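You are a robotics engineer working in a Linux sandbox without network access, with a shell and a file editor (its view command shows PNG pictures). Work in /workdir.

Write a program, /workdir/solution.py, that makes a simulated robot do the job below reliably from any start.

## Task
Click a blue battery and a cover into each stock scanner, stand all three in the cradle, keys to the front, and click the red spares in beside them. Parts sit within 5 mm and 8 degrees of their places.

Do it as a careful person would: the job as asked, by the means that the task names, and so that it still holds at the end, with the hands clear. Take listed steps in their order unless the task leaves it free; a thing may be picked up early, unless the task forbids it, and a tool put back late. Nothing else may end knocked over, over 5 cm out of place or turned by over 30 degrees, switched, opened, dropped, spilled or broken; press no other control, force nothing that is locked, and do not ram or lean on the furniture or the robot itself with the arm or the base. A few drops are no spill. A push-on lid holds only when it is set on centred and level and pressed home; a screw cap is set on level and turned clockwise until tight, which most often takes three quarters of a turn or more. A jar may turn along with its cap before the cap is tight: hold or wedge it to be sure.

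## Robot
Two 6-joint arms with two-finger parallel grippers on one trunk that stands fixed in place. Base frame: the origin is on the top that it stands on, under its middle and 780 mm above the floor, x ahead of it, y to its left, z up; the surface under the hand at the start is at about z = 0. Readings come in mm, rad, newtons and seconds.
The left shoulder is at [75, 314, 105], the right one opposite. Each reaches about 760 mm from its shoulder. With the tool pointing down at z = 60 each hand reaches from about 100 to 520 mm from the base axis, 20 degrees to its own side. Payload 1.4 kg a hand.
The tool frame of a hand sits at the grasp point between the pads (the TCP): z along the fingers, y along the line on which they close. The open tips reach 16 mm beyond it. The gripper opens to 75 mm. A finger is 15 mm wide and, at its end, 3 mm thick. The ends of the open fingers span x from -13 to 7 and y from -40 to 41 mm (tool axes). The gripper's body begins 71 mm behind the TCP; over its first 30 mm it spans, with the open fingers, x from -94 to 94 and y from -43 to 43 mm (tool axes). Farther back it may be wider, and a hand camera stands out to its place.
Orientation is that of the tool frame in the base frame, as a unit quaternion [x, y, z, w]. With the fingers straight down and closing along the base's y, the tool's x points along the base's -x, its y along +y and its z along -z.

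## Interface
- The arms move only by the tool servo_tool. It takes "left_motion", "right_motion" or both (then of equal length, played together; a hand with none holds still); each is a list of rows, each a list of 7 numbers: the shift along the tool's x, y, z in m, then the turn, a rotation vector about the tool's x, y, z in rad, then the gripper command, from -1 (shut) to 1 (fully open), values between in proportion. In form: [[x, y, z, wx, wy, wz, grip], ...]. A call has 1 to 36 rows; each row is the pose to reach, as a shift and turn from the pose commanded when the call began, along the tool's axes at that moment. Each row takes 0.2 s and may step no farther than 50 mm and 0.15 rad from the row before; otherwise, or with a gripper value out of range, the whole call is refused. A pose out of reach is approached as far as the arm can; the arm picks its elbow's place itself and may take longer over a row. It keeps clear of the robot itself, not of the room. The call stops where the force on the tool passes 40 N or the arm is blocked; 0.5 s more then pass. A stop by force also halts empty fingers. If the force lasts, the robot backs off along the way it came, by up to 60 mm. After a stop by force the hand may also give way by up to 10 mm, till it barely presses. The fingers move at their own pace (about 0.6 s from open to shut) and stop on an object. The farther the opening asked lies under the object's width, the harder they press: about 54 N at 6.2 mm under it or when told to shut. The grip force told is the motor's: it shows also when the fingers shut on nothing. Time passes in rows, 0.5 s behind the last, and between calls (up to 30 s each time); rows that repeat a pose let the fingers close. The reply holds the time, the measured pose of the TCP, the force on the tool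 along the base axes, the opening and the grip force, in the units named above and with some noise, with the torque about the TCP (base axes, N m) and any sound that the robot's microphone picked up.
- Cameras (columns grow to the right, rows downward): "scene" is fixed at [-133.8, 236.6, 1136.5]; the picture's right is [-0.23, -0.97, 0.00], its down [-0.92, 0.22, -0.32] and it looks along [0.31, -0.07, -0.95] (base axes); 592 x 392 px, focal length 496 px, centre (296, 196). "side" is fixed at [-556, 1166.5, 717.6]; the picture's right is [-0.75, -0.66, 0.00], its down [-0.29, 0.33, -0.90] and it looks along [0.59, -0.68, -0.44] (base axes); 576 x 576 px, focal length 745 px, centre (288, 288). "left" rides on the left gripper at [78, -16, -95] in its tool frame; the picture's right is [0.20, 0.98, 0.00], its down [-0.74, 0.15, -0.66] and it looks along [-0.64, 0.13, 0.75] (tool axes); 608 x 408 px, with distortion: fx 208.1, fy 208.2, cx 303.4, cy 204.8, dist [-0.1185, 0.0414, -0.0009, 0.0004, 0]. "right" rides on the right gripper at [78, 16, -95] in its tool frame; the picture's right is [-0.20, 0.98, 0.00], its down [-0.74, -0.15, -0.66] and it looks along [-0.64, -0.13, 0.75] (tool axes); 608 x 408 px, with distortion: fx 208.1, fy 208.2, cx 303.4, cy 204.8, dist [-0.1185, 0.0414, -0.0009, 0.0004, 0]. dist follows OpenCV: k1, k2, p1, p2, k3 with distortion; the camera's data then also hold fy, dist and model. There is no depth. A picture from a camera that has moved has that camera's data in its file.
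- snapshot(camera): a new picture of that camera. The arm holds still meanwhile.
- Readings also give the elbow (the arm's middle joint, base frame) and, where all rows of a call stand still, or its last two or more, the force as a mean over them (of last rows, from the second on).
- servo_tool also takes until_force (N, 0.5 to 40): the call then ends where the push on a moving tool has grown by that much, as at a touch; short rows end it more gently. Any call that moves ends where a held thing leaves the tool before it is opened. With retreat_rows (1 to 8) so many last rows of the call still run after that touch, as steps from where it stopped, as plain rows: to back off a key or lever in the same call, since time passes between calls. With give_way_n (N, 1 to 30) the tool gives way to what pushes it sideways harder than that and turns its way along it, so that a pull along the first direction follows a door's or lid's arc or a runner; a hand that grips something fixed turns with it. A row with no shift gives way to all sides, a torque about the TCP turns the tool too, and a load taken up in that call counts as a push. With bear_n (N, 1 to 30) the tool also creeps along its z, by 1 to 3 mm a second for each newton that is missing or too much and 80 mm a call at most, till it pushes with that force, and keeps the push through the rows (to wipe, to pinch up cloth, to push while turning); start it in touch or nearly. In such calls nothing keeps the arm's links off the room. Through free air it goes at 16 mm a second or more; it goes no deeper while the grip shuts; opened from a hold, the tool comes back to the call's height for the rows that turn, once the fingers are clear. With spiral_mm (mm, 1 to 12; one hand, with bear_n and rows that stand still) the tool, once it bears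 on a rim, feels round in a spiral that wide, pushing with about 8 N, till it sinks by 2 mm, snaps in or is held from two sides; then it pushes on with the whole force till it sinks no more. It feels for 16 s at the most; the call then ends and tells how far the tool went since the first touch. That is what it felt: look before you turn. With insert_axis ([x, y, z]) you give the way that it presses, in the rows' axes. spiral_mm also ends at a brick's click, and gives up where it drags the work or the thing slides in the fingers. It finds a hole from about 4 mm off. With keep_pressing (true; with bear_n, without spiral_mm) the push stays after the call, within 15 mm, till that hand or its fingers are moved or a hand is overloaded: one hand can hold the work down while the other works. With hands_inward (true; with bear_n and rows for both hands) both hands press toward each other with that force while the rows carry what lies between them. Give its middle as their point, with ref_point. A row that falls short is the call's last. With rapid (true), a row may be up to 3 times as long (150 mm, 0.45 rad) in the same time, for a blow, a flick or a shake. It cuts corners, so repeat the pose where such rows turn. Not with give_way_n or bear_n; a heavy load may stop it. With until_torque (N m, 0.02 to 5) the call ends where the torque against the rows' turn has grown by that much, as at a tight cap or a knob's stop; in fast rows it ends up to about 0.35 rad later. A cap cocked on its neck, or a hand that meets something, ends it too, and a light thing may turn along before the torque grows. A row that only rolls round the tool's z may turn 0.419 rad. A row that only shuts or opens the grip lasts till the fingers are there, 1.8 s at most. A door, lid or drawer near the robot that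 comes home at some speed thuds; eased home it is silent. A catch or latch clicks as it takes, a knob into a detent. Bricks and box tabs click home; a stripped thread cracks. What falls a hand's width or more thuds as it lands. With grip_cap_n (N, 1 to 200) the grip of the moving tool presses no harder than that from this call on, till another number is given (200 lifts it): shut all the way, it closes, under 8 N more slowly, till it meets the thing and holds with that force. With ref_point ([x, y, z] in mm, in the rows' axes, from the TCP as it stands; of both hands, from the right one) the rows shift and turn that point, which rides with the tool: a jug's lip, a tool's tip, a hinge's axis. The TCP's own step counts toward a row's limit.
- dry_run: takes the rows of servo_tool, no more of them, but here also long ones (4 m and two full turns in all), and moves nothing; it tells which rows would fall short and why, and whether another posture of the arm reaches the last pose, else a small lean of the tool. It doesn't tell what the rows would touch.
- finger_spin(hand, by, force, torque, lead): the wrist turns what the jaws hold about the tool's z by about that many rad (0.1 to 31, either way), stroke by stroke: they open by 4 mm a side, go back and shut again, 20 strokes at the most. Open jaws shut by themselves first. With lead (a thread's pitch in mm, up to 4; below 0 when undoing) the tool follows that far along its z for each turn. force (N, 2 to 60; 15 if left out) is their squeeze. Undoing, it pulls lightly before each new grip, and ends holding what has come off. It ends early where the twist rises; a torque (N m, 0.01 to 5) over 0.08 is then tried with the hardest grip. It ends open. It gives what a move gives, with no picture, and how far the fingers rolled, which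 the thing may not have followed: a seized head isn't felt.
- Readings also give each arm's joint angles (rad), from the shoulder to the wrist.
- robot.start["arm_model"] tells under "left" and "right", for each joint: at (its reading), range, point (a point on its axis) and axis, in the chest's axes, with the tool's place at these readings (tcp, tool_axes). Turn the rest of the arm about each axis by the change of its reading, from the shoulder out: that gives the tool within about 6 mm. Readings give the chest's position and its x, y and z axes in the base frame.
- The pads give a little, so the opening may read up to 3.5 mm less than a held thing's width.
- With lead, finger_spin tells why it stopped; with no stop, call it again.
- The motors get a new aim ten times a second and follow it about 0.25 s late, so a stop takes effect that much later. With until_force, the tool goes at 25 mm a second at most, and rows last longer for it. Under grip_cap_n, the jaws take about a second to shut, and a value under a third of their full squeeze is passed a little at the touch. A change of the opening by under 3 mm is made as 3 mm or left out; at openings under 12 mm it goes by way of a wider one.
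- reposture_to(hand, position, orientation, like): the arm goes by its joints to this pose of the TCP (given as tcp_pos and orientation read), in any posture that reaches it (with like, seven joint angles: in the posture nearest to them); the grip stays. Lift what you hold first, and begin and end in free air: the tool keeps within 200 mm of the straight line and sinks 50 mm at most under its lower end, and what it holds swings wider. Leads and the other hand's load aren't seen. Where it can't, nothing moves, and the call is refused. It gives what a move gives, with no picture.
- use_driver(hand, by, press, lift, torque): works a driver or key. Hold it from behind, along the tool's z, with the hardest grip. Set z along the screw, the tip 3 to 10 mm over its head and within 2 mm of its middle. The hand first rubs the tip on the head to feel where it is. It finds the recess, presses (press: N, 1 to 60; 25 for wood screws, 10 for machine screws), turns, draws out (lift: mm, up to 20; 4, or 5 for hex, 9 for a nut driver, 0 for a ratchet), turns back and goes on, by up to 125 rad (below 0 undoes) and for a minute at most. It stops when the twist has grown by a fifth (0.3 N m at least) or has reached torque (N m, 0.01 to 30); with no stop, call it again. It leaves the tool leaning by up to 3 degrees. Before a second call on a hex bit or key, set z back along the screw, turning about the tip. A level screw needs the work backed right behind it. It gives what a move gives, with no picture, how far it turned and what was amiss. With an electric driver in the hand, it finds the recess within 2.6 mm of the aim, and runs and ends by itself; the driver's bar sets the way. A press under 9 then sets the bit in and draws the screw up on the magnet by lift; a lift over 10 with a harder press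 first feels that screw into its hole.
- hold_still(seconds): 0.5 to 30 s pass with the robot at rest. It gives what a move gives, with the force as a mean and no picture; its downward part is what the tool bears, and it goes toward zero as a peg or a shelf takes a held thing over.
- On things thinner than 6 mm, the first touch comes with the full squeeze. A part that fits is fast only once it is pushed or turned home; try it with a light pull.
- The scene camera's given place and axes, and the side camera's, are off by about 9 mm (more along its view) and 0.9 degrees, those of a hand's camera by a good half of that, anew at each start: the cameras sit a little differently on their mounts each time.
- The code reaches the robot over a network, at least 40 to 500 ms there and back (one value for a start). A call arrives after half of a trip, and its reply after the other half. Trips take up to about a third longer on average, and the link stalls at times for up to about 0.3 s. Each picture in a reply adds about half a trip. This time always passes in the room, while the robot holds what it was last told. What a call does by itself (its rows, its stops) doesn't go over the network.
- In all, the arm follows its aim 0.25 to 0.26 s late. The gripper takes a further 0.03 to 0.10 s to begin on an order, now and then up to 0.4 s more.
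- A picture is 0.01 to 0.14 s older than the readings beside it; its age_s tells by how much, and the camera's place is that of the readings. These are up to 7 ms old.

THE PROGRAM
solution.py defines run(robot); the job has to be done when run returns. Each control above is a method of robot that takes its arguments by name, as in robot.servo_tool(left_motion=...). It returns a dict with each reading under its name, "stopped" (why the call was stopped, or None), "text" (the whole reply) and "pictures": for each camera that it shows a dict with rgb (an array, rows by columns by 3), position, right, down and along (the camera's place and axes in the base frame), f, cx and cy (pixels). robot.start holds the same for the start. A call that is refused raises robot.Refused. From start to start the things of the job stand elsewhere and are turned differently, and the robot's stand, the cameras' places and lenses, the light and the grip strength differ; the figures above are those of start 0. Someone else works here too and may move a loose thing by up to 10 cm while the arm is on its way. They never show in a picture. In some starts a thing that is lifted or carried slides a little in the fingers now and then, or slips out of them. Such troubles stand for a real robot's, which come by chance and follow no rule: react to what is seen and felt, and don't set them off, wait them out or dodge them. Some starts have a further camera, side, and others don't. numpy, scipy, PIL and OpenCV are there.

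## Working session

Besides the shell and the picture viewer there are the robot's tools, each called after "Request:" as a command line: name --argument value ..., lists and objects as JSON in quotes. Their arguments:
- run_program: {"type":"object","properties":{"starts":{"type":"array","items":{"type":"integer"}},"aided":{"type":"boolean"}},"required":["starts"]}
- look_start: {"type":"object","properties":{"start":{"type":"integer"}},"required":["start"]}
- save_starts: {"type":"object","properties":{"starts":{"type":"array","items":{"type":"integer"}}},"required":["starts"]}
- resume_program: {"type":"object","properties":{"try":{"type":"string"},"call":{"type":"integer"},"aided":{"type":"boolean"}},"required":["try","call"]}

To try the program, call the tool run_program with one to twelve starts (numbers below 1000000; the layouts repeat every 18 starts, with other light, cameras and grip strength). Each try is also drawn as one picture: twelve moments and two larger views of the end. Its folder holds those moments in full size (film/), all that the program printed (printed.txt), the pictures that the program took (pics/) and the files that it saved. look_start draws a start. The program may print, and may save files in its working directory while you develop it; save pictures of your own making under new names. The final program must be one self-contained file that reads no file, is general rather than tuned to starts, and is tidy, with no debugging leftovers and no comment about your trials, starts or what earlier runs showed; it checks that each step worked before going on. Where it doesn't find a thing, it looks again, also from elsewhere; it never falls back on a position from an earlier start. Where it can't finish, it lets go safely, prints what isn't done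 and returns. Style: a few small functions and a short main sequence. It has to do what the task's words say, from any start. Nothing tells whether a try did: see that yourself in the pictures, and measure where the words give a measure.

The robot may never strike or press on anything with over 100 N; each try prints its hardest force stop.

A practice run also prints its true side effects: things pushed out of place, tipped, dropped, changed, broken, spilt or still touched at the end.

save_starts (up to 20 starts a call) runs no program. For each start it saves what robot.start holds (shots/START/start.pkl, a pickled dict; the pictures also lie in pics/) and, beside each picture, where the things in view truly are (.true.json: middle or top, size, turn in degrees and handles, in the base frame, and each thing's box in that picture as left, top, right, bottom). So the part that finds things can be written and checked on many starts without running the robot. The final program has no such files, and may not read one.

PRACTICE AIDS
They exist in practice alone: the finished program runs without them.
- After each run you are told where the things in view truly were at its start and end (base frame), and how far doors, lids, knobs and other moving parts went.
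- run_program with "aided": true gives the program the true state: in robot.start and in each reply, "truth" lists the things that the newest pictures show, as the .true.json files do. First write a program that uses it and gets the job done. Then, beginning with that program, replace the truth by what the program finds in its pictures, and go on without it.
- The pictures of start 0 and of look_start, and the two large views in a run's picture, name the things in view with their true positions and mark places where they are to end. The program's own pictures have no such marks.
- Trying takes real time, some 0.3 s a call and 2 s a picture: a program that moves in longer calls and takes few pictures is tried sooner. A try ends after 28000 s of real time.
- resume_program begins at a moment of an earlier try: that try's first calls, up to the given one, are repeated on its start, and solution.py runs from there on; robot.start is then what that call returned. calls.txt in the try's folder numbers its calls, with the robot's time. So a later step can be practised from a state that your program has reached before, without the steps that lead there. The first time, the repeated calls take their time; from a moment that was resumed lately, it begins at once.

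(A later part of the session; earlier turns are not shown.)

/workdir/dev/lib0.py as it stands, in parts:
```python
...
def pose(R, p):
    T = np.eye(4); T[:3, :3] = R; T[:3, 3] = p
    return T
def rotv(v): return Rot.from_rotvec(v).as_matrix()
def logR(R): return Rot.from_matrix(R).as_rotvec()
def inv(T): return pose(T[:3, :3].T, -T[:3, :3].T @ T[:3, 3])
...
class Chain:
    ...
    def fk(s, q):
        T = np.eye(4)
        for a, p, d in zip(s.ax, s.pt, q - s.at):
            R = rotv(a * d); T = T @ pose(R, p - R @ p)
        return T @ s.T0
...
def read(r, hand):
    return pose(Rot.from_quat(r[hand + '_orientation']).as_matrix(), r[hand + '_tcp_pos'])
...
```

View /workdir/pics/a.png

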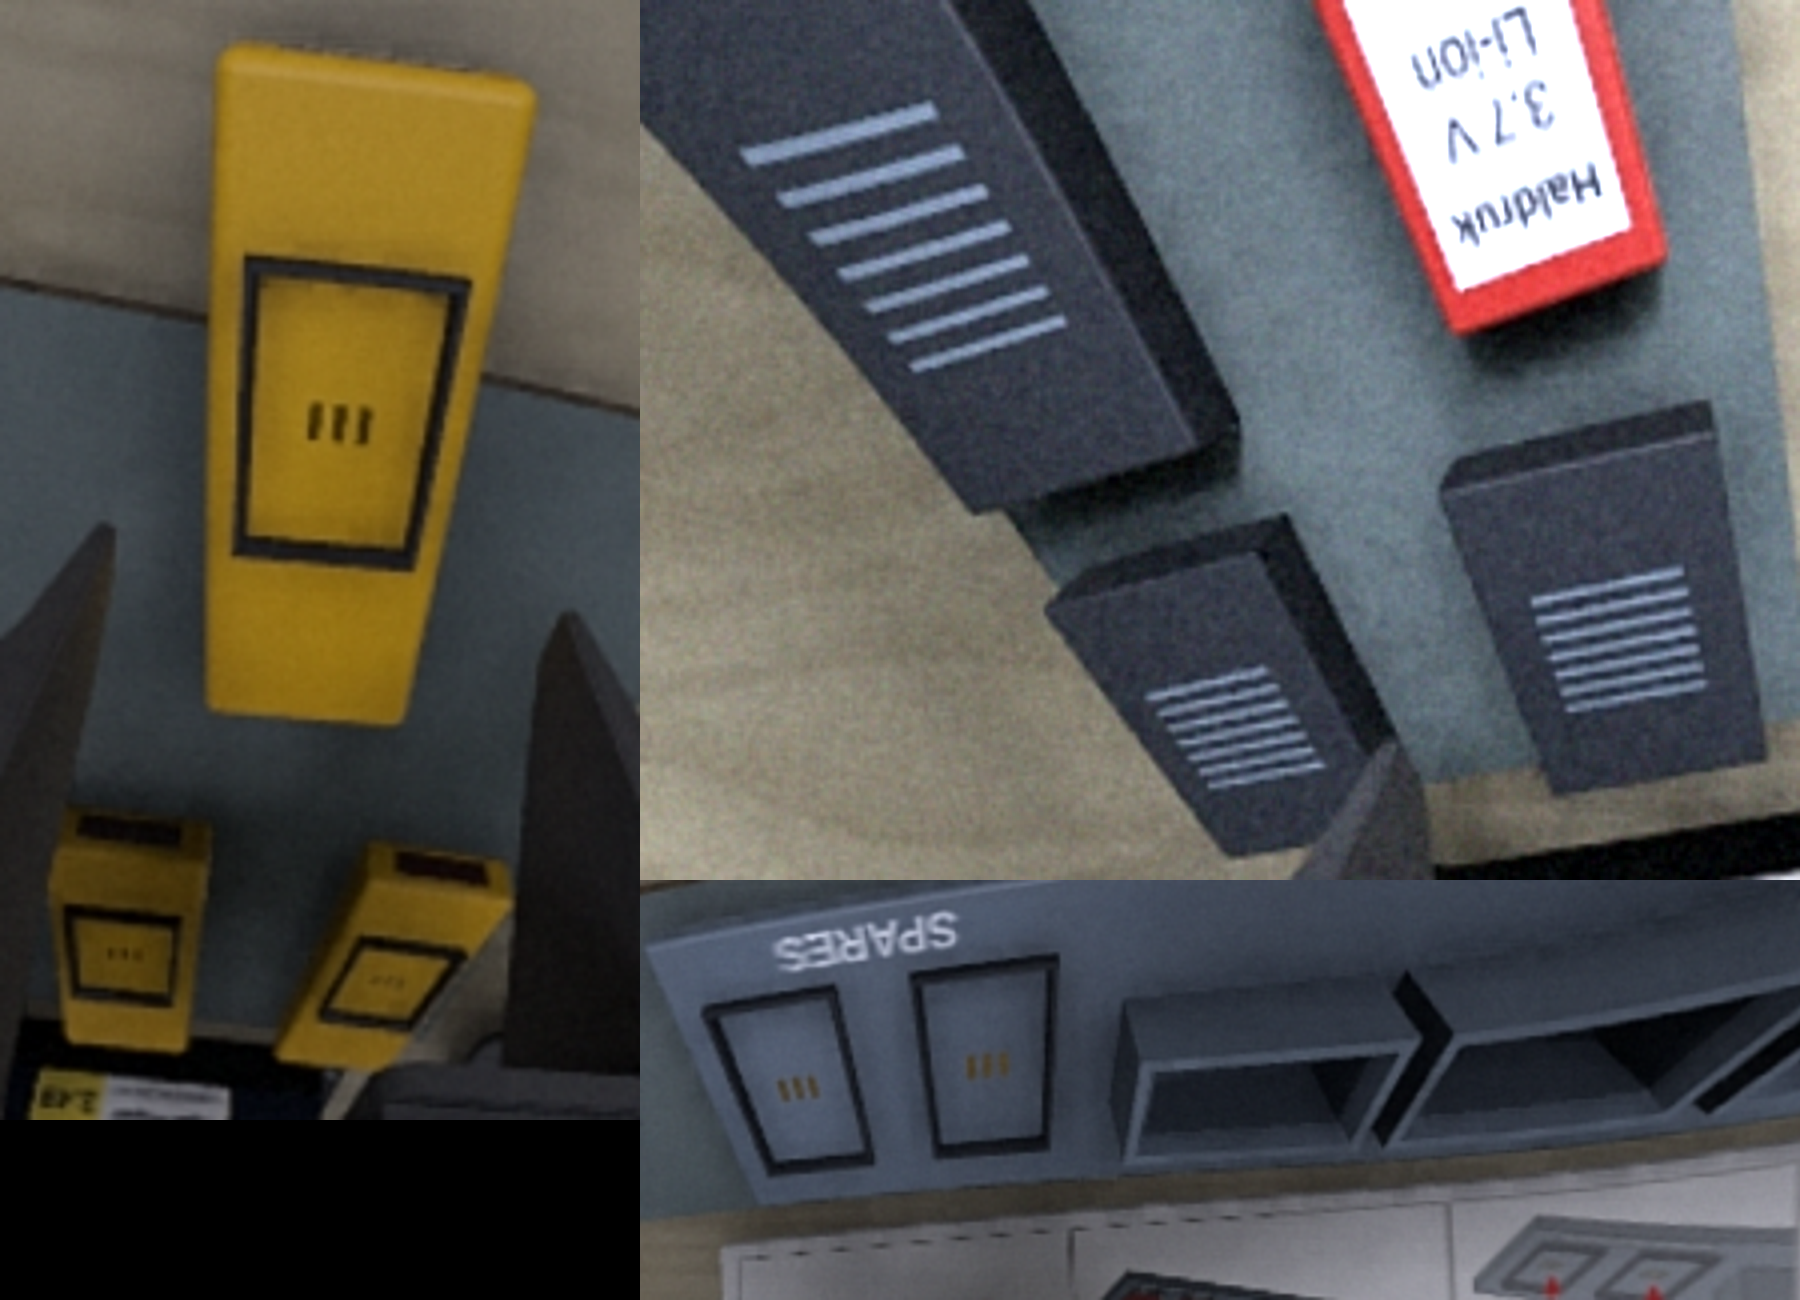

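```bash
cd /workdir/dev; python3 - <<'E'
from lib0 import *
np.set_printoptions(suppress=True,precision=3,linewidth=200)
for i in range(18):
    s=pickle.load(open(f'../shots/{i}/start.pkl','rb'))
    for h in ['left','right']:
        p=s['pictures'][h]
        C=pose(np.array([p['right'],p['down'],p['along']]).T,p['position'])
        X=inv(read(s,h))@C
        if i<7: print(i,h,p['rgb'].shape,p['f'],p['fy'],p['cx'],p['cy'],p['dist'],X[:3,3].round(1),X[:3,2].round(3),X[:3,0].round(3), p['rgb'].reshape(-1,3).mean(0).round())
    p=s['pictures']['scene']; print('     scene',p['rgb'].shape,p['f'],p['position'], s['pictures']['left']['f'])
E
```

```text
0 left (408, 608, 3) 208.1 208.2 303.4 204.8 [-0.118  0.041 -0.001  0.     0.   ] [ 79.1 -16.  -95. ] [-0.643  0.133  0.754] [ 0.202  0.979 -0.   ] [96. 94. 92.]
0 right (408, 608, 3) 208.1 208.2 303.4 204.8 [-0.118  0.041 -0.001  0.     0.   ] [ 77.7  14.9 -96.5] [-0.644 -0.132  0.754] [-0.202  0.979 -0.001] [59. 60. 59.]
     scene (392, 592, 3) 496.5 [-133.8  236.6 1136.5] 208.1
1 left (408, 608, 3) 208.1 208.2 303.4 204.8 [-0.118  0.041 -0.001  0.     0.   ] [ 77.8 -17.4 -95.3] [-0.643  0.133  0.754] [0.204 0.979 0.002] [103. 108. 103.]
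1 right (408, 608, 3) 208.1 208.2 303.4 204.8 [-0.118  0.041 -0.001  0.     0.   ] [ 76.9  16.3 -96.2] [-0.644 -0.133  0.753] [-0.202  0.98   0.001] [84. 86. 79.]
     scene (392, 592, 3) 373.3 [ 495.7  263.4 1149.6] 208.1
2 left (408, 608, 3) 208.1 208.2 303.4 204.8 [-0.118  0.041 -0.001  0.     0.   ] [ 78.8 -15.3 -94.9] [-0.642  0.13   0.755] [0.202 0.979 0.003] [124. 126. 118.]
2 right (408, 608, 3) 208.1 208.2 303.4 204.8 [-0.118  0.041 -0.001  0.     0.   ] [ 78.1  15.2 -96.3] [-0.642 -0.134  0.755] [-0.203  0.979  0.002] [72. 75. 72.]
     scene (392, 592, 3) 446.0 [ 482.4  503.1 1468.3] 208.1
3 left (408, 608, 3) 208.1 208.2 303.4 204.8 [-0.118  0.041 -0.001  0.     0.   ] [ 78.7 -15.  -95. ] [-0.643  0.135  0.754] [ 0.204  0.979 -0.001] [85. 87. 84.]
3 right (408, 608, 3) 208.1 208.2 303.4 204.8 [-0.118  0.041 -0.001  0.     0.   ] [ 78.3  15.3 -96.5] [-0.642 -0.132  0.755] [-0.201  0.98   0.   ] [66. 68. 69.]
     scene (392, 592, 3) 443.9 [ 537.7  534.6 1467.5] 208.1
4 left (408, 608, 3) 208.1 208.2 303.4 204.8 [-0.118  0.041 -0.001  0.     0.   ] [ 78.1 -15.  -95.2] [-0.644  0.135  0.753] [ 0.204  0.979 -0.002] [99. 97. 93.]
4 right (408, 608, 3) 208.1 208.2 303.4 204.8 [-0.118  0.041 -0.001  0.     0.   ] [ 78.5  15.7 -96.7] [-0.643 -0.132  0.754] [-0.202  0.979 -0.001] [69. 70. 67.]
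     scene (392, 592, 3) 538.5 [-246.5  120.9 1459.7] 208.1
5 left (408, 608, 3) 208.1 208.2 303.4 204.8 [-0.118  0.041 -0.001  0.     0.   ] [ 78.9 -15.6 -94.9] [-0.641  0.131  0.756] [0.201 0.98  0.   ] [95. 95. 90.]
5 right (408, 608, 3) 208.1 208.2 303.4 204.8 [-0.118  0.041 -0.001  0.     0.   ] [ 77.7  15.2 -96.2] [-0.641 -0.135  0.756] [-0.204  0.979  0.001] [72. 71. 67.]
     scene (392, 592, 3) 479.0 [-170.9  134.3 1120.1] 208.1
6 left (408, 608, 3) 208.1 208.2 303.4 204.8 [-0.118  0.041 -0.001  0.     0.   ] [ 78.6 -15.5 -95.1] [-0.643  0.134  0.754] [ 0.204  0.979 -0.   ] [96. 92. 88.]
6 right (408, 608, 3) 208.1 208.2 303.4 204.8 [-0.118  0.041 -0.001  0.     0.   ] [ 78.   15.3 -96.1] [-0.643 -0.132  0.754] [-0.202  0.979 -0.   ] [84. 81. 76.]
     scene (392, 592, 3) 347.5 [ 249.8 -148.9 1139. ] 208.1
     scene (392, 592, 3) 412.8 [ 576.1  300.9 1133.6] 208.1
     scene (392, 592, 3) 327.6 [ 127.5  380.2 1178. ] 208.1
     scene (392, 592, 3) 460.6 [ 466.   443.4 1506.1] 208.1
     scene (392, 592, 3) 322.2 [ 320.3  -16.1 1179.8] 208.1
     scene (392, 592, 3) 482.4 [-167.6  139.3 1105.2] 208.1
     scene (392, 592, 3) 321.3 [ 344.2  495.7 1138.3] 208.1
     scene (392, 592, 3) 335.2 [ 118.7  484.4 1141.6] 208.1
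     scene (392, 592, 3) 402.3 [ 436.2  260.8 1175.5] 208.1
     scene (392, 592, 3) 459.7 [ 101.7  339.5 1533. ] 208.1
     scene (392, 592, 3) 358.5 [ 137.4 -140.  1127.5] 208.1
     scene (392, 592, 3) 468.8 [-129.6   29.3 1126.6] 208.1
```

```bash
cd /workdir/dev; cat > vis0.py <<'E'
from lib0 import *
import cv2
from scipy.ndimage import map_coordinates, gaussian_filter
np.set_printoptions(suppress=True,precision=2,linewidth=200)
def campose(p):
    return pose(Rot.from_matrix(np.array([p['right'],p['down'],p['along']]).T).as_matrix(),p['position'])
def proj(p,P):
    z=np.maximum(P[...,2],1e-3); x=P[...,0]/z; y=P[...,1]/z
    k1,k2,p1,p2,k3=p.get('dist',[0]*5); r2=x*x+y*y; g=1+r2*(k1+r2*(k2+r2*k3))
    return np.stack([p['f']*(x*g+2*p1*x*y+p2*(r2+2*x*x))+p['cx'], p.get('fy',p['f'])*(y*g+p1*(r2+2*y*y)+2*p2*x*y)+p['cy']],-1)
def app(T,P): return P@T[:3,:3].T+T[:3,3]
def exp6(v): return pose(rotv(v[3:6]),v[:3])
def ray(p,uv):
    K=np.array([[p['f'],0,p['cx']],[0,p.get('fy',p['f']),p['cy']],[0,0,1]])
    u=cv2.undistortPointsIter(np.array(uv,float).reshape(-1,1,2),K,np.array(p.get('dist',[0]*5),float),None,None,(3,50,1e-9))[:,0]
    return np.c_[u,np.ones(len(u))]
def ortho(p,C,z,x0,x1,y0,y1,s=5):
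    xs=np.arange(x0,x1,1/s); ys=np.arange(y0,y1,1/s)
    X,Y=np.meshgrid(xs,ys); uv=proj(p,app(inv(C),np.stack([X,Y,np.full_like(X,z)],-1))).astype(np.float32)
    return cv2.remap(p['rgb'],uv[...,0],uv[...,1],cv2.INTER_CUBIC)
def pics(run):
    d=pickle.load(open(run+'/log.pkl','rb')); out=[]; last=None
    for e in d['log']:
        if e['kind']=='go': last=e['r']
        elif e['kind']=='snap':
            for h,p in e['r']['pictures'].items():
                out.append(dict(hand=h,p=p,r=last,truth=e['r'].get('truth'),cmd=e['cmd']))
    return d,out
E
python3 - <<'E'
from vis0 import *
d,P=pics('../runs/003_start0')
ch={h:Chain(d['start'],h) for h in ['left','right']}
for e in P:
    h=e['hand'];C=campose(e['p']); X=inv(read(e['r'],h))@C
    F=ch[h].fk(np.array(e['r'][h+'_joint angles'])[J]); X2=inv(F)@C
    print(h,X[:3,3],X[:3,2]*100,X2[:3,3],(F-read(e['r'],h))[:3,3],e['p']['age_s'])
print(P[0]['truth'])
E
```

```text
right [ 77.78  15.33 -96.27] [-64.2  -13.35  75.5 ] [ 77.66  15.4  -96.28] [-0.29 -0.15 -0.13] 0.034
right [ 77.65  15.37 -96.25] [-64.29 -13.38  75.42] [ 77.56  15.26 -96.39] [-0.05 -0.03 -0.08] 0.018
right [ 77.79  15.38 -96.3 ] [-64.33 -13.32  75.39] [ 77.88  15.75 -96.41] [ 0.02 -0.6  -0.13] 0.022
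right [ 77.46  15.33 -96.5 ] [-64.26 -13.38  75.44] [ 77.92  15.13 -96.22] [0.46 0.1  0.29] 0.049
right [ 77.76  15.14 -96.7 ] [-64.11 -13.4   75.57] [ 77.95  14.98 -96.11] [ 0.08 -0.04  0.52] 0.024
right [ 77.86  15.17 -96.31] [-64.35 -13.27  75.39] [ 77.9   14.76 -96.61] [ 0.21  0.46 -0.17] 0.019
right [ 77.86  15.47 -96.31] [-64.3  -13.43  75.4 ] [ 77.47  14.89 -96.23] [-0.46  0.53  0.04] 0.027
right [ 78.37  15.48 -96.4 ] [-64.3  -13.25  75.43] [ 78.25  15.49 -96.26] [-0.11 -0.11  0.11] 0.033
right [ 78.76  15.68 -96.41] [-64.45 -13.23  75.31] [ 78.36  15.47 -96.14] [-0.5  -0.06  0.32] 0.018
right [ 78.73  16.14 -96.64] [-64.33 -13.49  75.36] [ 78.6   16.13 -96.14] [ 0.25 -0.1   0.61] 0.023
right [ 78.41  15.82 -96.26] [-64.27 -13.34  75.44] [ 78.57  15.83 -95.97] [0.14 0.17 0.44] 0.04
left [ 78.97 -15.68 -95.16] [-64.3   13.23  75.44] [ 79.12 -15.54 -95.18] [ 0.08 -0.04 -0.06] 0.025
left [ 78.69 -15.36 -95.48] [-64.3   13.36  75.41] [ 78.69 -15.5  -95.15] [-0.    0.27  0.42] 0.02
left [ 78.9  -15.43 -95.32] [-64.23  13.3   75.48] [ 79.16 -15.55 -95.24] [0.22 0.14 0.06] 0.049
left [ 78.98 -16.02 -95.17] [-64.24  13.24  75.49] [ 78.91 -15.81 -94.91] [-0.2  -0.29  0.13] 0.021
left [ 79.08 -16.1  -94.91] [-64.38  13.25  75.37] [ 78.95 -15.83 -94.72] [-0.12 -0.34  0.2 ] 0.049
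left [ 79.09 -15.75 -95.12] [-64.2   13.17  75.53] [ 78.63 -16.02 -94.72] [-0.67 -0.    0.18] 0.044
left [ 79.31 -16.37 -95.42] [-64.3   13.32  75.42] [ 79.34 -16.61 -95.29] [0.23 0.26 0.38] 0.04
left [ 78.92 -15.89 -95.54] [-64.27  13.27  75.45] [ 78.77 -15.74 -95.45] [-0.18 -0.37 -0.07] 0.035
left [ 79.13 -15.86 -95.51] [-64.32  13.37  75.4 ] [ 79.29 -16.05 -95.46] [0.18 0.34 0.36] 0.03
left [ 78.65 -17.06 -94.96] [-64.24  13.34  75.46] [ 78.8  -17.07 -94.72] [ 0.22 -0.09  0.29] 0.019
left [ 78.03 -17.34 -94.92] [-64.43  13.27  75.32] [ 77.54 -17.51 -94.69] [0.28 0.28 0.43] 0.047
[{'name': 'stock scanner', 'centre': [425.0, 535.0, 21.0], 'size': [54.0, 150.0, 25.0], 'yaw': -88.0, 'tilt': 0, 'foot_top_z': [8.0, 33.0]}, {'name': 'stock scanner', 'centre': [423.0, 635.0, 21.0], 'size': [54.0, 150.0, 25.0], 'yaw': -93.0, 'tilt': 0, 'foot_top_z': [8.0, 33.0]}, {'name': 'stock scanner', 'centre': [204.0, 570.0, 21.0], 'size': [54.0, 150.0, 25.0], 'yaw': -84.0, 'tilt': 0, 'foot_top_z': [8.0, 33.0]}, {'name': 'scanner battery', 'centre': [217.0, -160.0, 15.0], 'size': [34.0, 56.0, 14.0], 'yaw': -87.0, 'tilt': 0, 'foot_top_z': [8.0, 22.0]}, {'name': 'scanner battery', 'centre': [219.0, -240.0, 15.0], 'size': [34.0, 56.0, 14.0], 'yaw': -94.0, 'tilt': 0, 'foot_top_z': [8.0, 22.0]}, {'name': 'scanner battery', 'centre': [291.0, -174.0, 15.0], 'size': [34.0, 56.0, 14.0], 'yaw': 49.0, 'tilt': 0, 'foot_top_z': [8.0, 22.0]}, {'name': 'spare battery', 'centre': [301.0, -240.0, 18.0], 'size': [34.0, 56.0, 19.0], 'yaw': -92.0, 'tilt': 0, 'foot_top_z': [8.0, 27.0]}, {'name': 'spare battery', 'centre': [381.0, -160.0, 18.0], 'size': [34.0, 56.0, 19.0], 'yaw': -85.0, 'tilt': 0, 'foot_top_z': [8.0, 27.0]}, {'name': 'battery cover', 'centre': [381.0, -245.0, 17.0], 'size': [48.0, 70.0, 18.0],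 'yaw': -90.0, 'tilt': 0, 'foot_top_z': [8.0, 26.0]}, {'name': 'battery cover', 'centre': [467.0, -162.0, 17.0], 'size': [48.0, 70.0, 18.0], 'yaw': -90.0, 'tilt': 0, 'foot_top_z': [8.0, 26.0]}, {'name': 'battery cover', 'centre': [469.0, -245.0, 17.0], 'size': [48.0, 70.0, 18.0], 'yaw': -90.0, 'tilt': 0, 'foot_top_z': [8.0, 26.0]}, {'name': 'rubber stamp', 'centre': [250.0, -320.0, 39.0], 'size': [62.0, 32.0, 78.0], 'yaw': -90.0, 'tilt': 0, 'foot_top_z': [0.0, 78.0], 'handles': [[250.0, -320.0, 61.0]]}, {'name': 'scanner cradle', 'centre': [243.0, 270.0, 30.0], 'size': [364.0, 100.0, 44.0], 'yaw': -90.0, 'tilt': 0, 'foot_top_z': [8.0, 52.0]}, {'name': 'shampoo bottle', 'centre': [655.0, -181.0, 160.0], 'size': [67.0, 38.0, 211.0], 'yaw': -88.0, 'tilt': 0, 'foot_top_z': [55.0, 266.0]}, {'name': 'price checker', 'centre': [612.0, -345.0, 104.0], 'size': [128.0, 116.0, 208.0], 'yaw': -90.0, 'tilt': 0, 'foot_top_z': [0.0, 208.0]}, {'name': 'shampoo bottle', 'centre': [655.0, -107.0, 160.0], 'size': [67.0, 38.0, 211.0], 'yaw': -92.0, 'tilt': 0, 'foot_top_z': [55.0, 266.0]}]
```

```bash
cd /workdir/dev; cat >> vis0.py <<'E'
def box_edges(lo,hi):
    c=[np.array([x,y,z],float) for x in (lo[0],hi[0]) for y in (lo[1],hi[1]) for z in (lo[2],hi[2])]
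    return [(c[i],c[j]) for i in range(8) for j in range(i) if bin(i^j).count('1')==1]
def draw(img,p,M,edges,col,s=1):
    for a,b in edges:
        Q=app(M,a+(b-a)*np.linspace(0,1,12)[:,None])
        if (Q[:,2]<10).any(): continue
        uv=(proj(p,Q)+.5)*s-.5
        if np.abs(uv).max()>5000: continue
        cv2.polylines(img,[np.round(uv*16).astype(np.int32)],False,col,1,cv2.LINE_AA,4)
def tpose(t):
    return pose(rotv([0,0,np.radians(t['yaw']+90)]),[t['centre'][0],t['centre'][1],t['foot_top_z'][0]])
def sheet(ims,out,cols=3):
    h,w=ims[0].shape[:2]; W=np.zeros((h*((len(ims)+cols-1)//cols),w*cols,3),np.uint8)
    for j,i in enumerate(ims): W[(j//cols)*h:(j//cols)*h+i.shape[0],(j%cols)*w:(j%cols)*w+i.shape[1]]=i
    cv2.imwrite(out,W[...,::-1])
E
python3 - <<'E'
from vis0 import *
d,P=pics('../runs/003_start0')
ims=[]
for e in [P[i] for i in (2,5,7,11,13,16)]:
    p=e['p'];im=p['rgb'].copy(); C=campose(p)
    for t in e['truth']:
        if 'size' in t and ('scanner' in t['name'] or 'batt' in t['name']):
            w,l,h=t['size']; draw(im,p,inv(C)@tpose(t),box_edges((-l/2,-w/2,0),(l/2,w/2,h)),(0,255,0))
    ims.append(im)
sheet(ims,'../pics/a.png')
E
```

```text
(no output)
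```

View /workdir/pics/a.png

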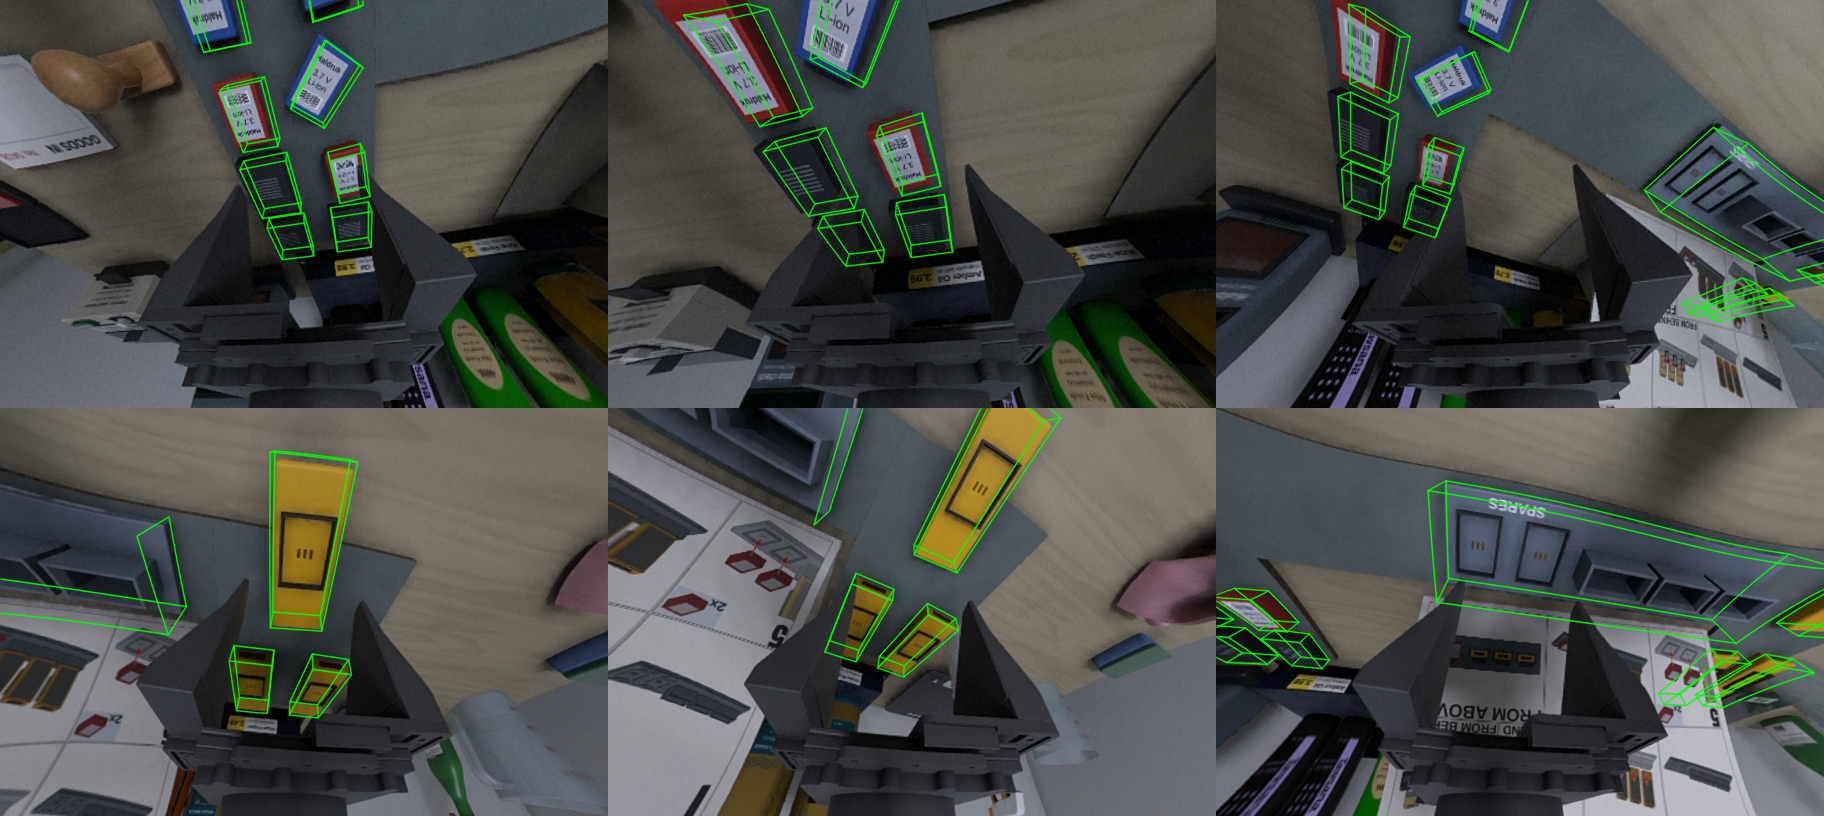

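```bash
cd /workdir/dev; cat > ba0.py <<'E'
from vis0 import *
GREY,YELLOW,BLUE,RED,GREEN=np.array([[1,1,1.],[1.5,1.5,-3],[-1.5,-1.5,3],[3,-1.5,-1.5],[0,3,0]])/3
E3=np.eye(3)
def seg(a,b,n,face,side,col,sil=0,rad=0,reach=99):
    a,b=np.array(a,float),np.array(b,float); t=(b-a)/np.linalg.norm(b-a)
    return [np.r_[a+(b-a)*(k+.5)/n,t,face,side,col,sil,rad,reach] for k in range(n)]
def rect(x,y,z,lx,ly,nx,ny,col,trim=1.5,reach=99):
    o=[]
    for s in (-1,1):
        if nx: o+=seg((x-lx/2+trim,y+s*ly/2,z),(x+lx/2-trim,y+s*ly/2,z),nx,E3[2],s*E3[1],col,reach=reach)
        if ny: o+=seg((x+s*lx/2,y-ly/2+trim,z),(x+s*lx/2,y+ly/2-trim,z),ny,E3[2],s*E3[0],col,reach=reach)
    return o
def block(c,size,ns,col,rad=0,trim=2,reach=99):
    o=[];c=np.array(c,float);h=np.array(size)/2-rad
    for i in range(3):
        j,k=(i+1)%3,(i+2)%3
        if ns[i]:
            for s in (-1,1):
                for u in (-1,1):
                    m=c+s*h[j]*E3[j]+u*h[k]*E3[k]; d=(h[i]-trim)*E3[i]
                    o+=seg(m-d,m+d,ns[i],s*E3[j],u*E3[k],col,1,rad,reach)
    return o
def frame(x,y,z,l,w,t,h,col):
    o=[]
    for s in (-1,1):
        o+=block((x,y+s*(w+t)/2,z+h/2),(l,t,h),(14,0,0),col,reach=4)
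        o+=block((x+s*(l+t)/2,y,z+h/2),(t,w,h),(0,9,0),col,reach=4)
    return o
D0=dict(lab_l=44,lab_w=26,lab_x=0,st_p=5,st_t=2,st_w=26,st_x=0,sc_h=22,sc_r=2,fr_x=15,fr_l=57,fr_w=35,fr_t=3,fr_h=3,
  cr_h=14,bay_x=0,bay_y0=-146,bay_y1=-88,bay_l=57,bay_w=35,bay_t=3,bay_h=3,pk_x=10,pk_y=-15,pk_p=72,pk_l=56,pk_w=25,pk_t=4,bat_l=56,bat_w=34,cov_l=70,cov_w=48,sc_l=150,sc_w=54,pk_h=44)
def model(name,D):
    if 'cover' in name:
        o=[]
        for k in range(-3,4): o+=rect(D['st_x']+k*D['st_p'],0,18,D['st_t'],D['st_w'],0,4,GREY,2,reach=1.6)
        for k in range(-3,4): o+=rect(D['st_x']+k*D['st_p'],0,18,D['st_t'],D['st_w'],1,0,GREY,.5,reach=4)
        o+=block((0,0,9),(D['cov_l'],D['cov_w'],18),(14,10,0),-GREY)
    elif 'battery' in name:
        h,col=(19,RED) if 'spare' in name else (14,BLUE)
        o=rect(D['lab_x'],0,h,D['lab_l'],D['lab_w'],12,8,GREEN,reach=3)+block((0,0,h/2),(D['bat_l'],D['bat_w'],h),(12,8,2),col)
    elif 'stock' in name:
        o=block((0,0,D['sc_h']/2),(D['sc_l'],D['sc_w'],D['sc_h']),(30,12,3),YELLOW,D['sc_r'])+frame(D['fr_x'],0,D['sc_h'],D['fr_l'],D['fr_w'],D['fr_t'],D['fr_h'],-GREY)
    elif 'cradle' in name:
        o=[]
        for y in (D['bay_y0'],D['bay_y1']): o+=frame(D['bay_x'],y,D['cr_h'],D['bay_l'],D['bay_w'],D['bay_t'],D['bay_h'],-GREY)
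        for k in range(3):
            y=D['pk_y']+k*D['pk_p']
            o+=rect(D['pk_x'],y,D['pk_h'],D['pk_w']+2*D['pk_t'],D['pk_l']+2*D['pk_t'],7,12,GREY,reach=3)
            o+=rect(D['pk_x'],y,D['pk_h'],D['pk_w'],D['pk_l'],7,12,-GREY,reach=3)
    return np.array(o)
def place(m,M):
    P=app(M,m[:,:3]); t,a,b=[m[:,i:i+3]@M[:3,:3].T for i in (3,6,9)]
    fa,fb=(a*P).sum(1)<0,(b*P).sum(1)<0
    sil=m[:,15]>0
    n=np.cross(t,P); n/=np.linalg.norm(n,axis=1)[:,None]
    n*=np.sign((n*(b+a*sil[:,None])).sum(1))[:,None]
    return P+n*m[:,16:17],n,t,np.where(sil,fa!=fb,fa)&(P[:,2]>20)
def grad(p,P,n2):
    return np.stack([((proj(p,P+.01*e)-proj(p,P-.01*e))*n2).sum(1)/.02 for e in E3],1)
def measure(p,img,m,M,R,mask=None,thr=2.):
    P,n,t,vis=place(m,M); idx=np.flatnonzero(vis); P,n,t=P[idx],n[idx],t[idx]
    uv=proj(p,P); tt=proj(p,P+.1*t)-uv; tt/=np.linalg.norm(tt,axis=1)[:,None]+1e-12
    n2=np.c_[-tt[:,1],tt[:,0]]; n2*=np.sign(((proj(p,P+.1*n)-uv)*n2).sum(1))[:,None]
    ok=(uv[:,0]>4)&(uv[:,0]<603)&(uv[:,1]>4)&(uv[:,1]<403)
    if mask is not None:
        ok&=~mask[np.clip(uv[:,1].astype(int),0,407),np.clip(uv[:,0].astype(int),0,607)]
    idx,uv,tt,n2,P=idx[ok],uv[ok],tt[ok],n2[ok],P[ok]
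    if not len(idx): return idx,uv,n2,np.zeros(0)
    s=np.arange(-R-1,R+1.01,.25)
    xy=(uv[:,None,None]+n2[:,None,None]*s[None,:,None,None]+tt[:,None,None]*np.array([-1,0,1.])[None,None,:,None])
    prof=sum(map_coordinates(img[...,c],[xy[...,1],xy[...,0]],order=3,prefilter=False,mode='nearest').mean(2)*m[idx,12+c][:,None] for c in range(3))
    g=prof[:,:-4]-prof[:,4:]; s=s[2:-2]
    scale=np.abs((grad(p,P,n2)*n[ok]).sum(1))
    lim=np.minimum(R,np.maximum(m[idx,17]*scale,1) if R<4 else R)
    k=np.where(np.abs(s)[None]<=lim[:,None],g,-1e9).argmax(1); r=np.arange(len(k))
    a,b,c=g[r,k-1],g[r,k],g[r,k+1]
    good=(b>thr)&(b>=a)&(b>=c)
    off=s[k]+.25*.5*(a-c)/np.minimum(a-2*b+c,-1e-6)
    return idx[good],(uv+n2*off[:,None])[good],n2[good],b[good]
def gripmask(hand):
    m=np.zeros((408,608),np.uint8)
    pts=np.array([(250,165),(240,165),(130,270),(160,408),(440,408),(455,310),(365,188),(352,190),(345,305),(245,305)])
    if hand=='right': pts=np.c_[607-pts[:,0],pts[:,1]-4]
    cv2.fillPoly(m,[pts.astype(np.int32)],1); return cv2.dilate(m,np.ones((13,13),np.uint8))>0
def fitcam(p,img,items,C,mask,Rs=(10,8,6,4,3,2,2)):
    for R in Rs:
        ms=[(m,T,measure(p,img,m,inv(C)@T,R,mask)) for m,T in items]
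        for it in range(4):
            A=[];b=[]
            for m,T,(idx,uv,n2,st) in ms:
                if not len(idx): continue
                P=place(m[idx],inv(C)@T)[0]; g=grad(p,P,n2)
                A.append(np.c_[g,np.cross(P,g)]); b.append(((uv-proj(p,P))*n2).sum(1))
            A=np.vstack(A);b=np.concatenate(b); w=1/(1+(b/(R/4))**2)
            H=A.T@(A*w[:,None])+np.diag([1/100]*3+[100]*3)
            C=C@inv(exp6(np.linalg.solve(H,A.T@(b*w))))
    return C,np.median(np.abs(b)),len(b)
def show(p,items,C,s=2,gain=1.):
    im=cv2.resize(np.clip(p['rgb']*gain,0,255).astype(np.uint8),None,fx=s,fy=s,interpolation=cv2.INTER_CUBIC)
    for m,T in items:
        P,n,t,v=place(m,inv(C)@T)
        for u in (proj(p,P[v])+.5)*s-.5:
            if np.abs(u).max()<5000: cv2.circle(im,tuple(np.round(u*16).astype(int)),16,(0,255,0),-1,cv2.LINE_AA,4)
    return im
E
python3 - <<'E'
from ba0 import *
d,P=pics('../runs/003_start0')
ims=[]
for i,e in enumerate(P):
    p=e['p']; C0=campose(p); img=p['rgb'].astype(float)
    items=[(model(t['name'],D0),tpose(t)) for t in e['truth'] if ('scanner' in t['name'] or 'batt' in t['name'])]
    C,res,n=fitcam(p,img,items,C0,gripmask(e['hand']))
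    G=read(e['r'],e['hand']); G1=C@inv(C0)@G
    print(i,e['hand'],G[:3,3],(G1-G)[:3,3],np.degrees(logR(G1[:3,:3]@G[:3,:3].T)),round(res,2),n)
    if i in (5,11,14,16): ims.append(show(p,items,C,2,1.4)[:500,150:1050])
sheet(ims,'../pics/a.png',2)
E
```

```text
Traceback (most recent call last):
  File "<stdin>", line 7, in <module>
  File "/workdir/dev/ba0.py", line 86, in fitcam
    ms=[(m,T,measure(p,img,m,inv(C)@T,R,mask)) for m,T in items]
             ~~~~~~~^^^^^^^^^^^^^^^^^^^^^^^^^
  File "/workdir/dev/ba0.py", line 74, in measure
    k=np.where(np.abs(s)[None]<=lim[:,None],g,-1e9).argmax(1); r=np.arange(len(k))
                                ~~~^^^^^^^^
IndexError: invalid index to scalar variable.
```

View /workdir/pics/a.png

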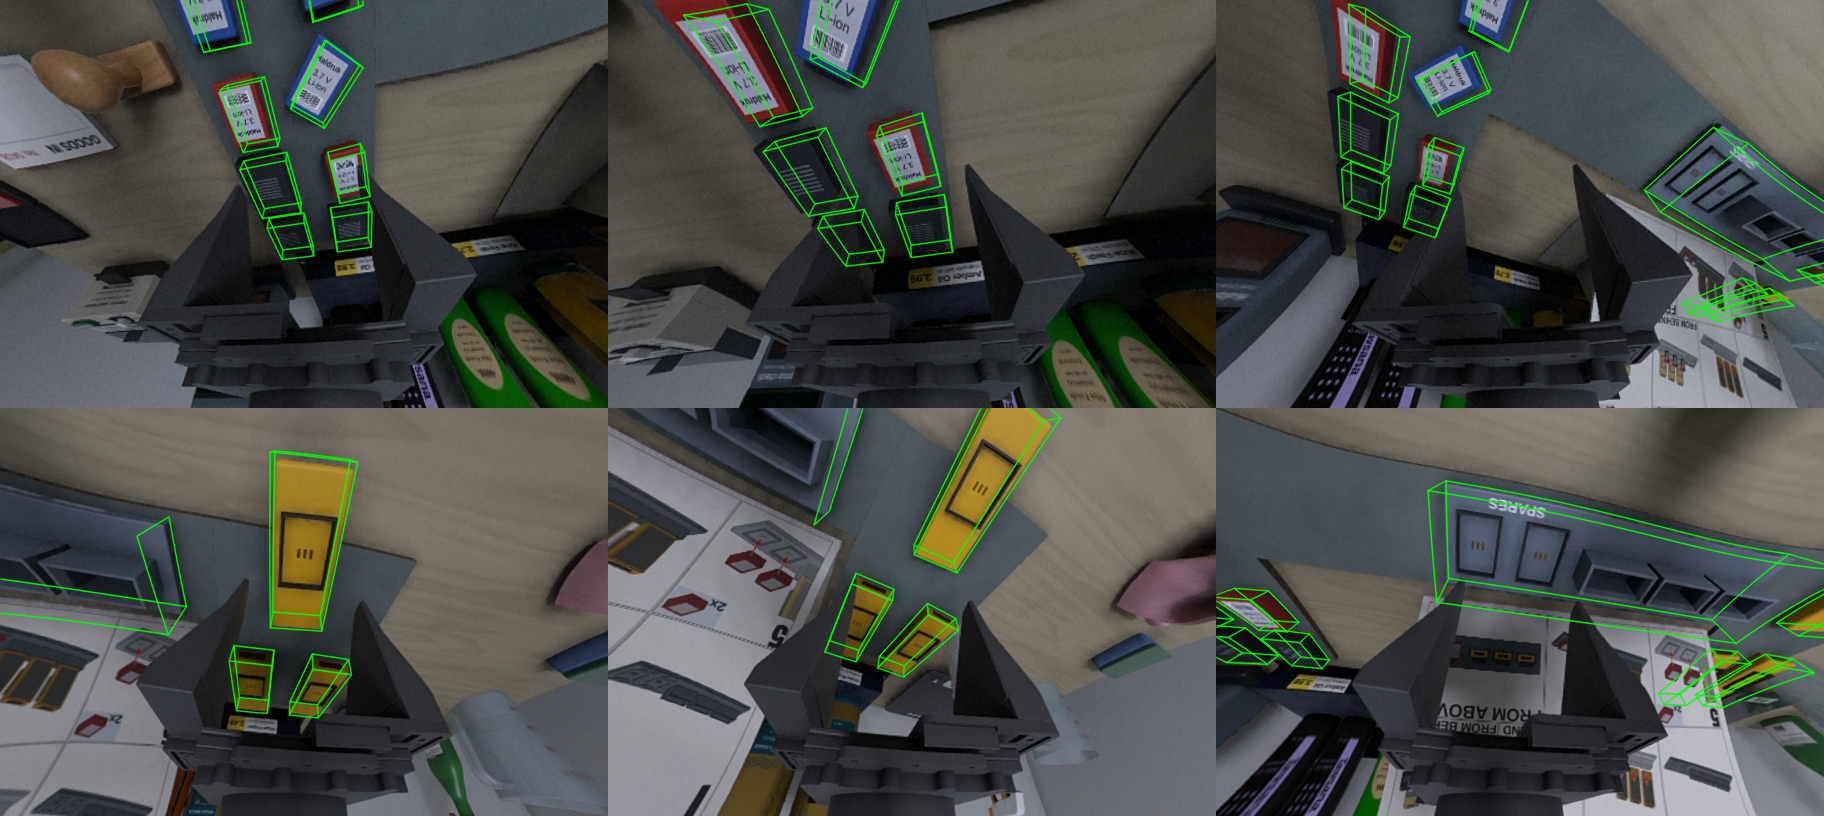

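```bash
cd /workdir/dev; sed -i 's/if R<4 else R)/if R<4 else R+0*scale)/' ba0.py; cat > t1.py <<'E'
from ba0 import *
d,P=pics('../runs/003_start0')
ims=[]
for i,e in enumerate(P):
    p=e['p']; C0=campose(p); img=p['rgb'].astype(float)
    items=[(model(t['name'],D0),tpose(t)) for t in e['truth'] if ('scanner' in t['name'] or 'batt' in t['name'])]
    C,res,n=fitcam(p,img,items,C0,gripmask(e['hand']))
    G=read(e['r'],e['hand']); G1=C@inv(C0)@G
    print(i,e['hand'],G[:3,3],(G1-G)[:3,3],np.degrees(logR(G1[:3,:3]@G[:3,:3].T)),round(res,2),n)
    if i in (5,11,14,16): ims.append(show(p,items,C,2,1.4)[:500,150:1050])
sheet(ims,'../pics/a.png',2)
E
python3 t1.py
```

```text
0 right [ 381.3 -200.4  140.7] [ 1.94  4.24 -0.47] [ 0.65 -1.89  0.03] 0.32 426
1 right [ 430.2 -198.9  111.6] [ 2.21  5.19 -0.04] [ 0.4  -1.6   0.04] 0.51 316
2 right [ 330.5 -199.5  109.6] [ 2.92  4.34 -0.89] [ 0.14 -1.82 -0.22] 0.38 455
3 right [ 259.9 -199.3  109.9] [ 3.2   5.99 -0.66] [-0.13 -1.35 -0.13] 0.32 530
4 right [ 216.5 -159.3   70.4] [ 2.78  7.02 -0.38] [ 0.45 -1.16 -0.18] 0.28 366
5 right [ 381.1 -159.    70.7] [ 2.45  6.66 -0.34] [ 0.12 -2.01  0.01] 0.55 388
6 right [ 467.1 -161.6   70.7] [2.52 5.71 0.3 ] [ 0.31 -1.17 -0.27] 0.52 267
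7 right [ 299.8 -100.2  130.5] [-0.93  8.35 -0.91] [ 0.44 -1.67 -0.42] 0.4 843
8 right [240.3   0.1 129.8] [-7.44 10.59  8.73] [-0.51  0.47 -0.84] 0.43 152
9 right [239.7  40.7 128.1] [-15.71  18.09  -4.75] [-0.56 -4.54 -3.51] 0.47 223
10 right [250.6 108.7 110.2] [ 12.79  16.13 -16.73] [ 3.18  8.72 -0.37] 0.77 277
11 left [203.2 569.9  91.1] [-3.92 -1.22  3.72] [-0.12  0.79  0.61] 0.27 309
12 left [358.  581.7 108. ] [-5.32  0.44  2.05] [-1.37 -0.98  0.09] 0.37 199
13 left [267.1 538.8 146.1] [  9.6  -12.83   6.84] [3.39 5.01 2.63] 0.56 288
14 left [243.9 400.5 135.8] [20.14 -6.55  0.98] [1.54 9.04 0.96] 0.7 344
15 left [240.6 269.2 135.4] [-3.45 -2.76  0.47] [ 0.75 -1.28  0.53] 0.56 509
16 left [236.  160.2 115.5] [-1.6  -1.68 -0.07] [ 0.76 -1.4   0.33] 0.49 601
17 left [236.4 160.3 144.5] [-0.58  0.75 -1.42] [ 0.29 -0.7   0.27] 0.39 757
18 left [277.6 198.7 194.2] [-6.44 -4.04 -1.44] [ 0.55 -1.62  0.44] 0.62 487
19 left [280.5 330.  195.3] [11.81 -6.25 -9.94] [2.2  0.18 3.27] 0.84 297
20 left [217.1 101.2 134.5] [-0.37  3.3  -5.29] [ 0.03 -1.74 -0.01] 0.28 356
21 left [213.4   1.4 132.9] [-2.01  2.67  3.14] [ 1.73 -1.69  0.57] 0.3 381
```

View /workdir/pics/a.png

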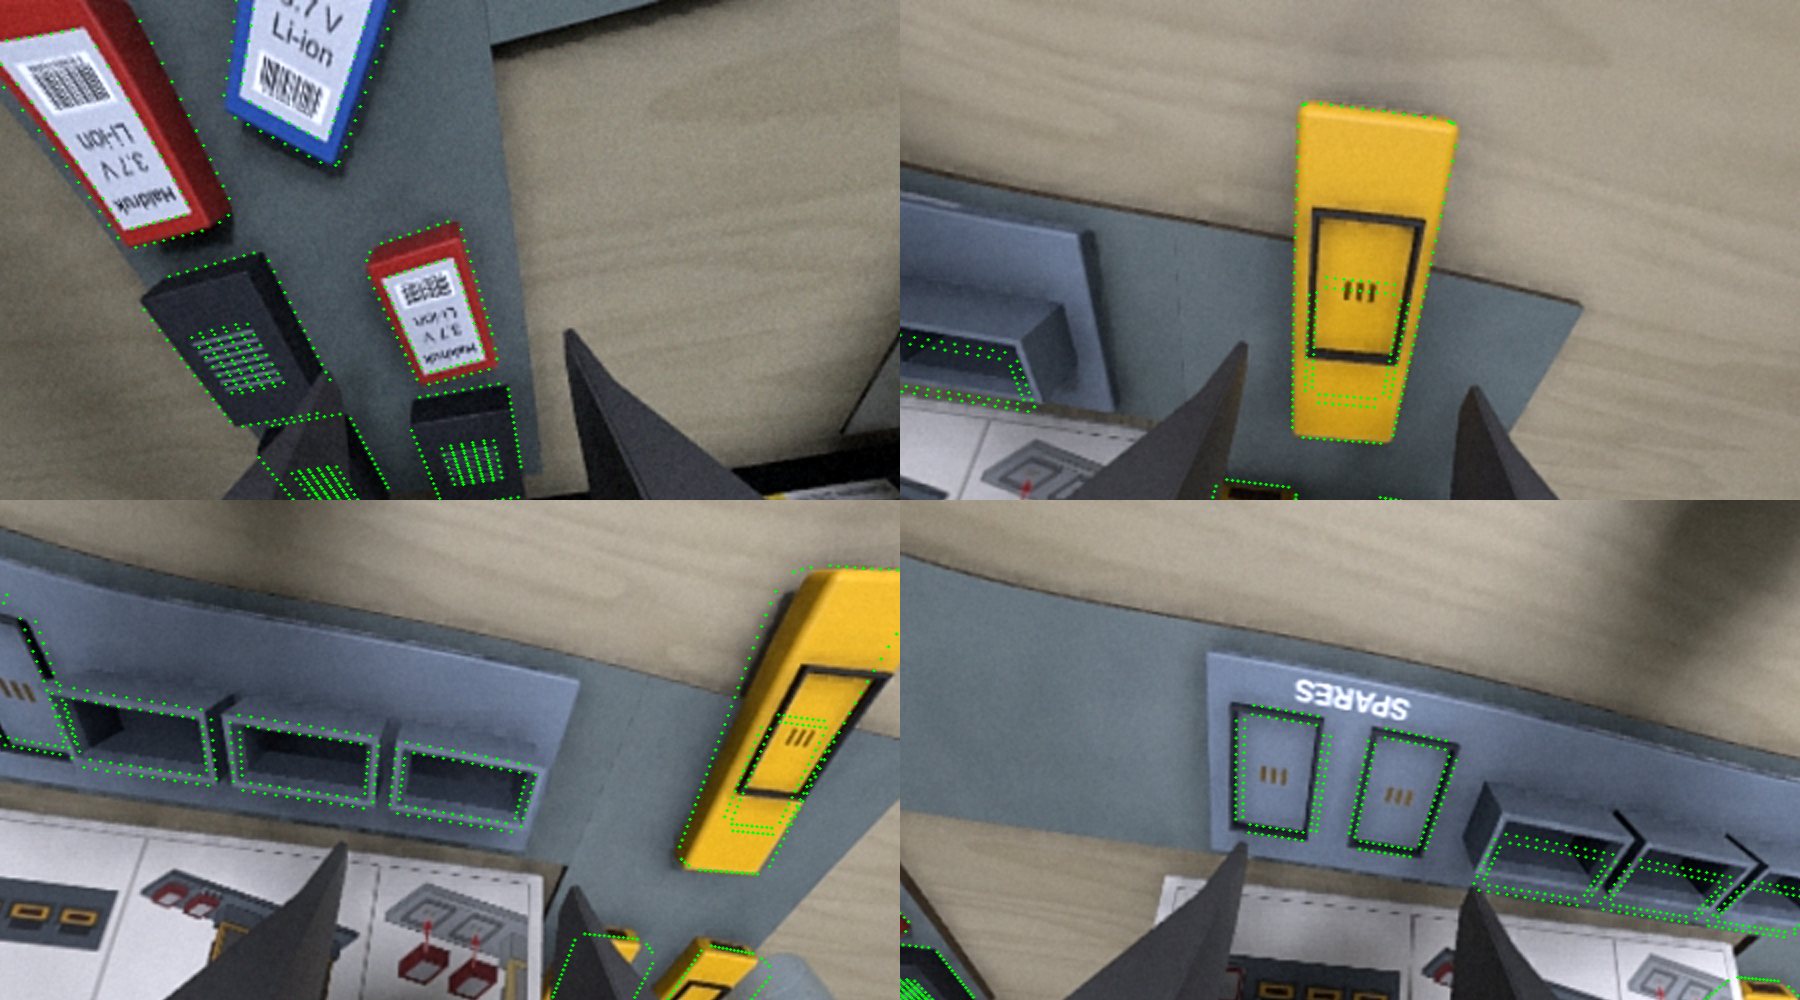

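```bash
cd /workdir/dev; cat > t2.py <<'E'
from ba0 import *
d,P=pics('../runs/003_start0')
def grid(im,x0,y0,s,step=10):
    im=im.copy()
    for x in range(int(np.ceil(x0/step))*step,int(x0+im.shape[1]/s),step):
        u=int((x-x0)*s); im[:,u]=im[:,u]*.6+np.array([0,255,0])*.4 if x%50 else (255,0,0); 
        if x%20==0: cv2.putText(im,str(x),(u,10),0,.35,(255,255,255))
    for y in range(int(np.ceil(y0/step))*step,int(y0+im.shape[0]/s),step):
        u=int((y-y0)*s); im[u]=im[u]*.6+np.array([0,255,0])*.4 if y%50 else (255,0,0)
        if y%20==0: cv2.putText(im,str(y),(0,u),0,.35,(255,255,255))
    return im
e=P[11];p=e['p'];img=p['rgb'].astype(float)
sc=block((0,0,11),(150,54,22),(30,12,3),YELLOW,2); sc=np.array(sc)
items=[(sc,tpose(t)) for t in e['truth'] if 'stock' in t['name']]
C,res,n=fitcam(p,img,items,campose(p),gripmask('left'))
W=np.zeros((1250,1700,3),np.uint8)
a=grid(ortho(p,inv(items[2][1])@C,25,-90,90,-40,40,5),-90,-40,5); W[:400,:900]=a
e=P[20];p=e['p'];img=p['rgb'].astype(float)
cr=[t for t in e['truth'] if 'cradle' in t['name']][0]
e=P[16];p=e['p'];img=p['rgb'].astype(float)
items=[(model(t['name'],D0),tpose(t)) for t in e['truth'] if 'batt' in t['name']]+[(sc,tpose(t)) for t in e['truth'] if 'stock' in t['name']]
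C,res,n=fitcam(p,img,items,campose(p),gripmask('left'));print(res,n)
C=inv(tpose(cr))@C
for k,z in enumerate((14,44)):
    a=ortho(p,C,z,-50,50,-200,200,4); a=np.clip(a*1.5,0,255).astype(np.uint8).transpose(1,0,2)
    W[420+k*410:820+k*410,:1600]=grid(a,-200,-50,4)
cv2.imwrite('../pics/a.png',W[...,::-1])
E
python3 t2.py
```

```text
0.4895246906816175 290
```

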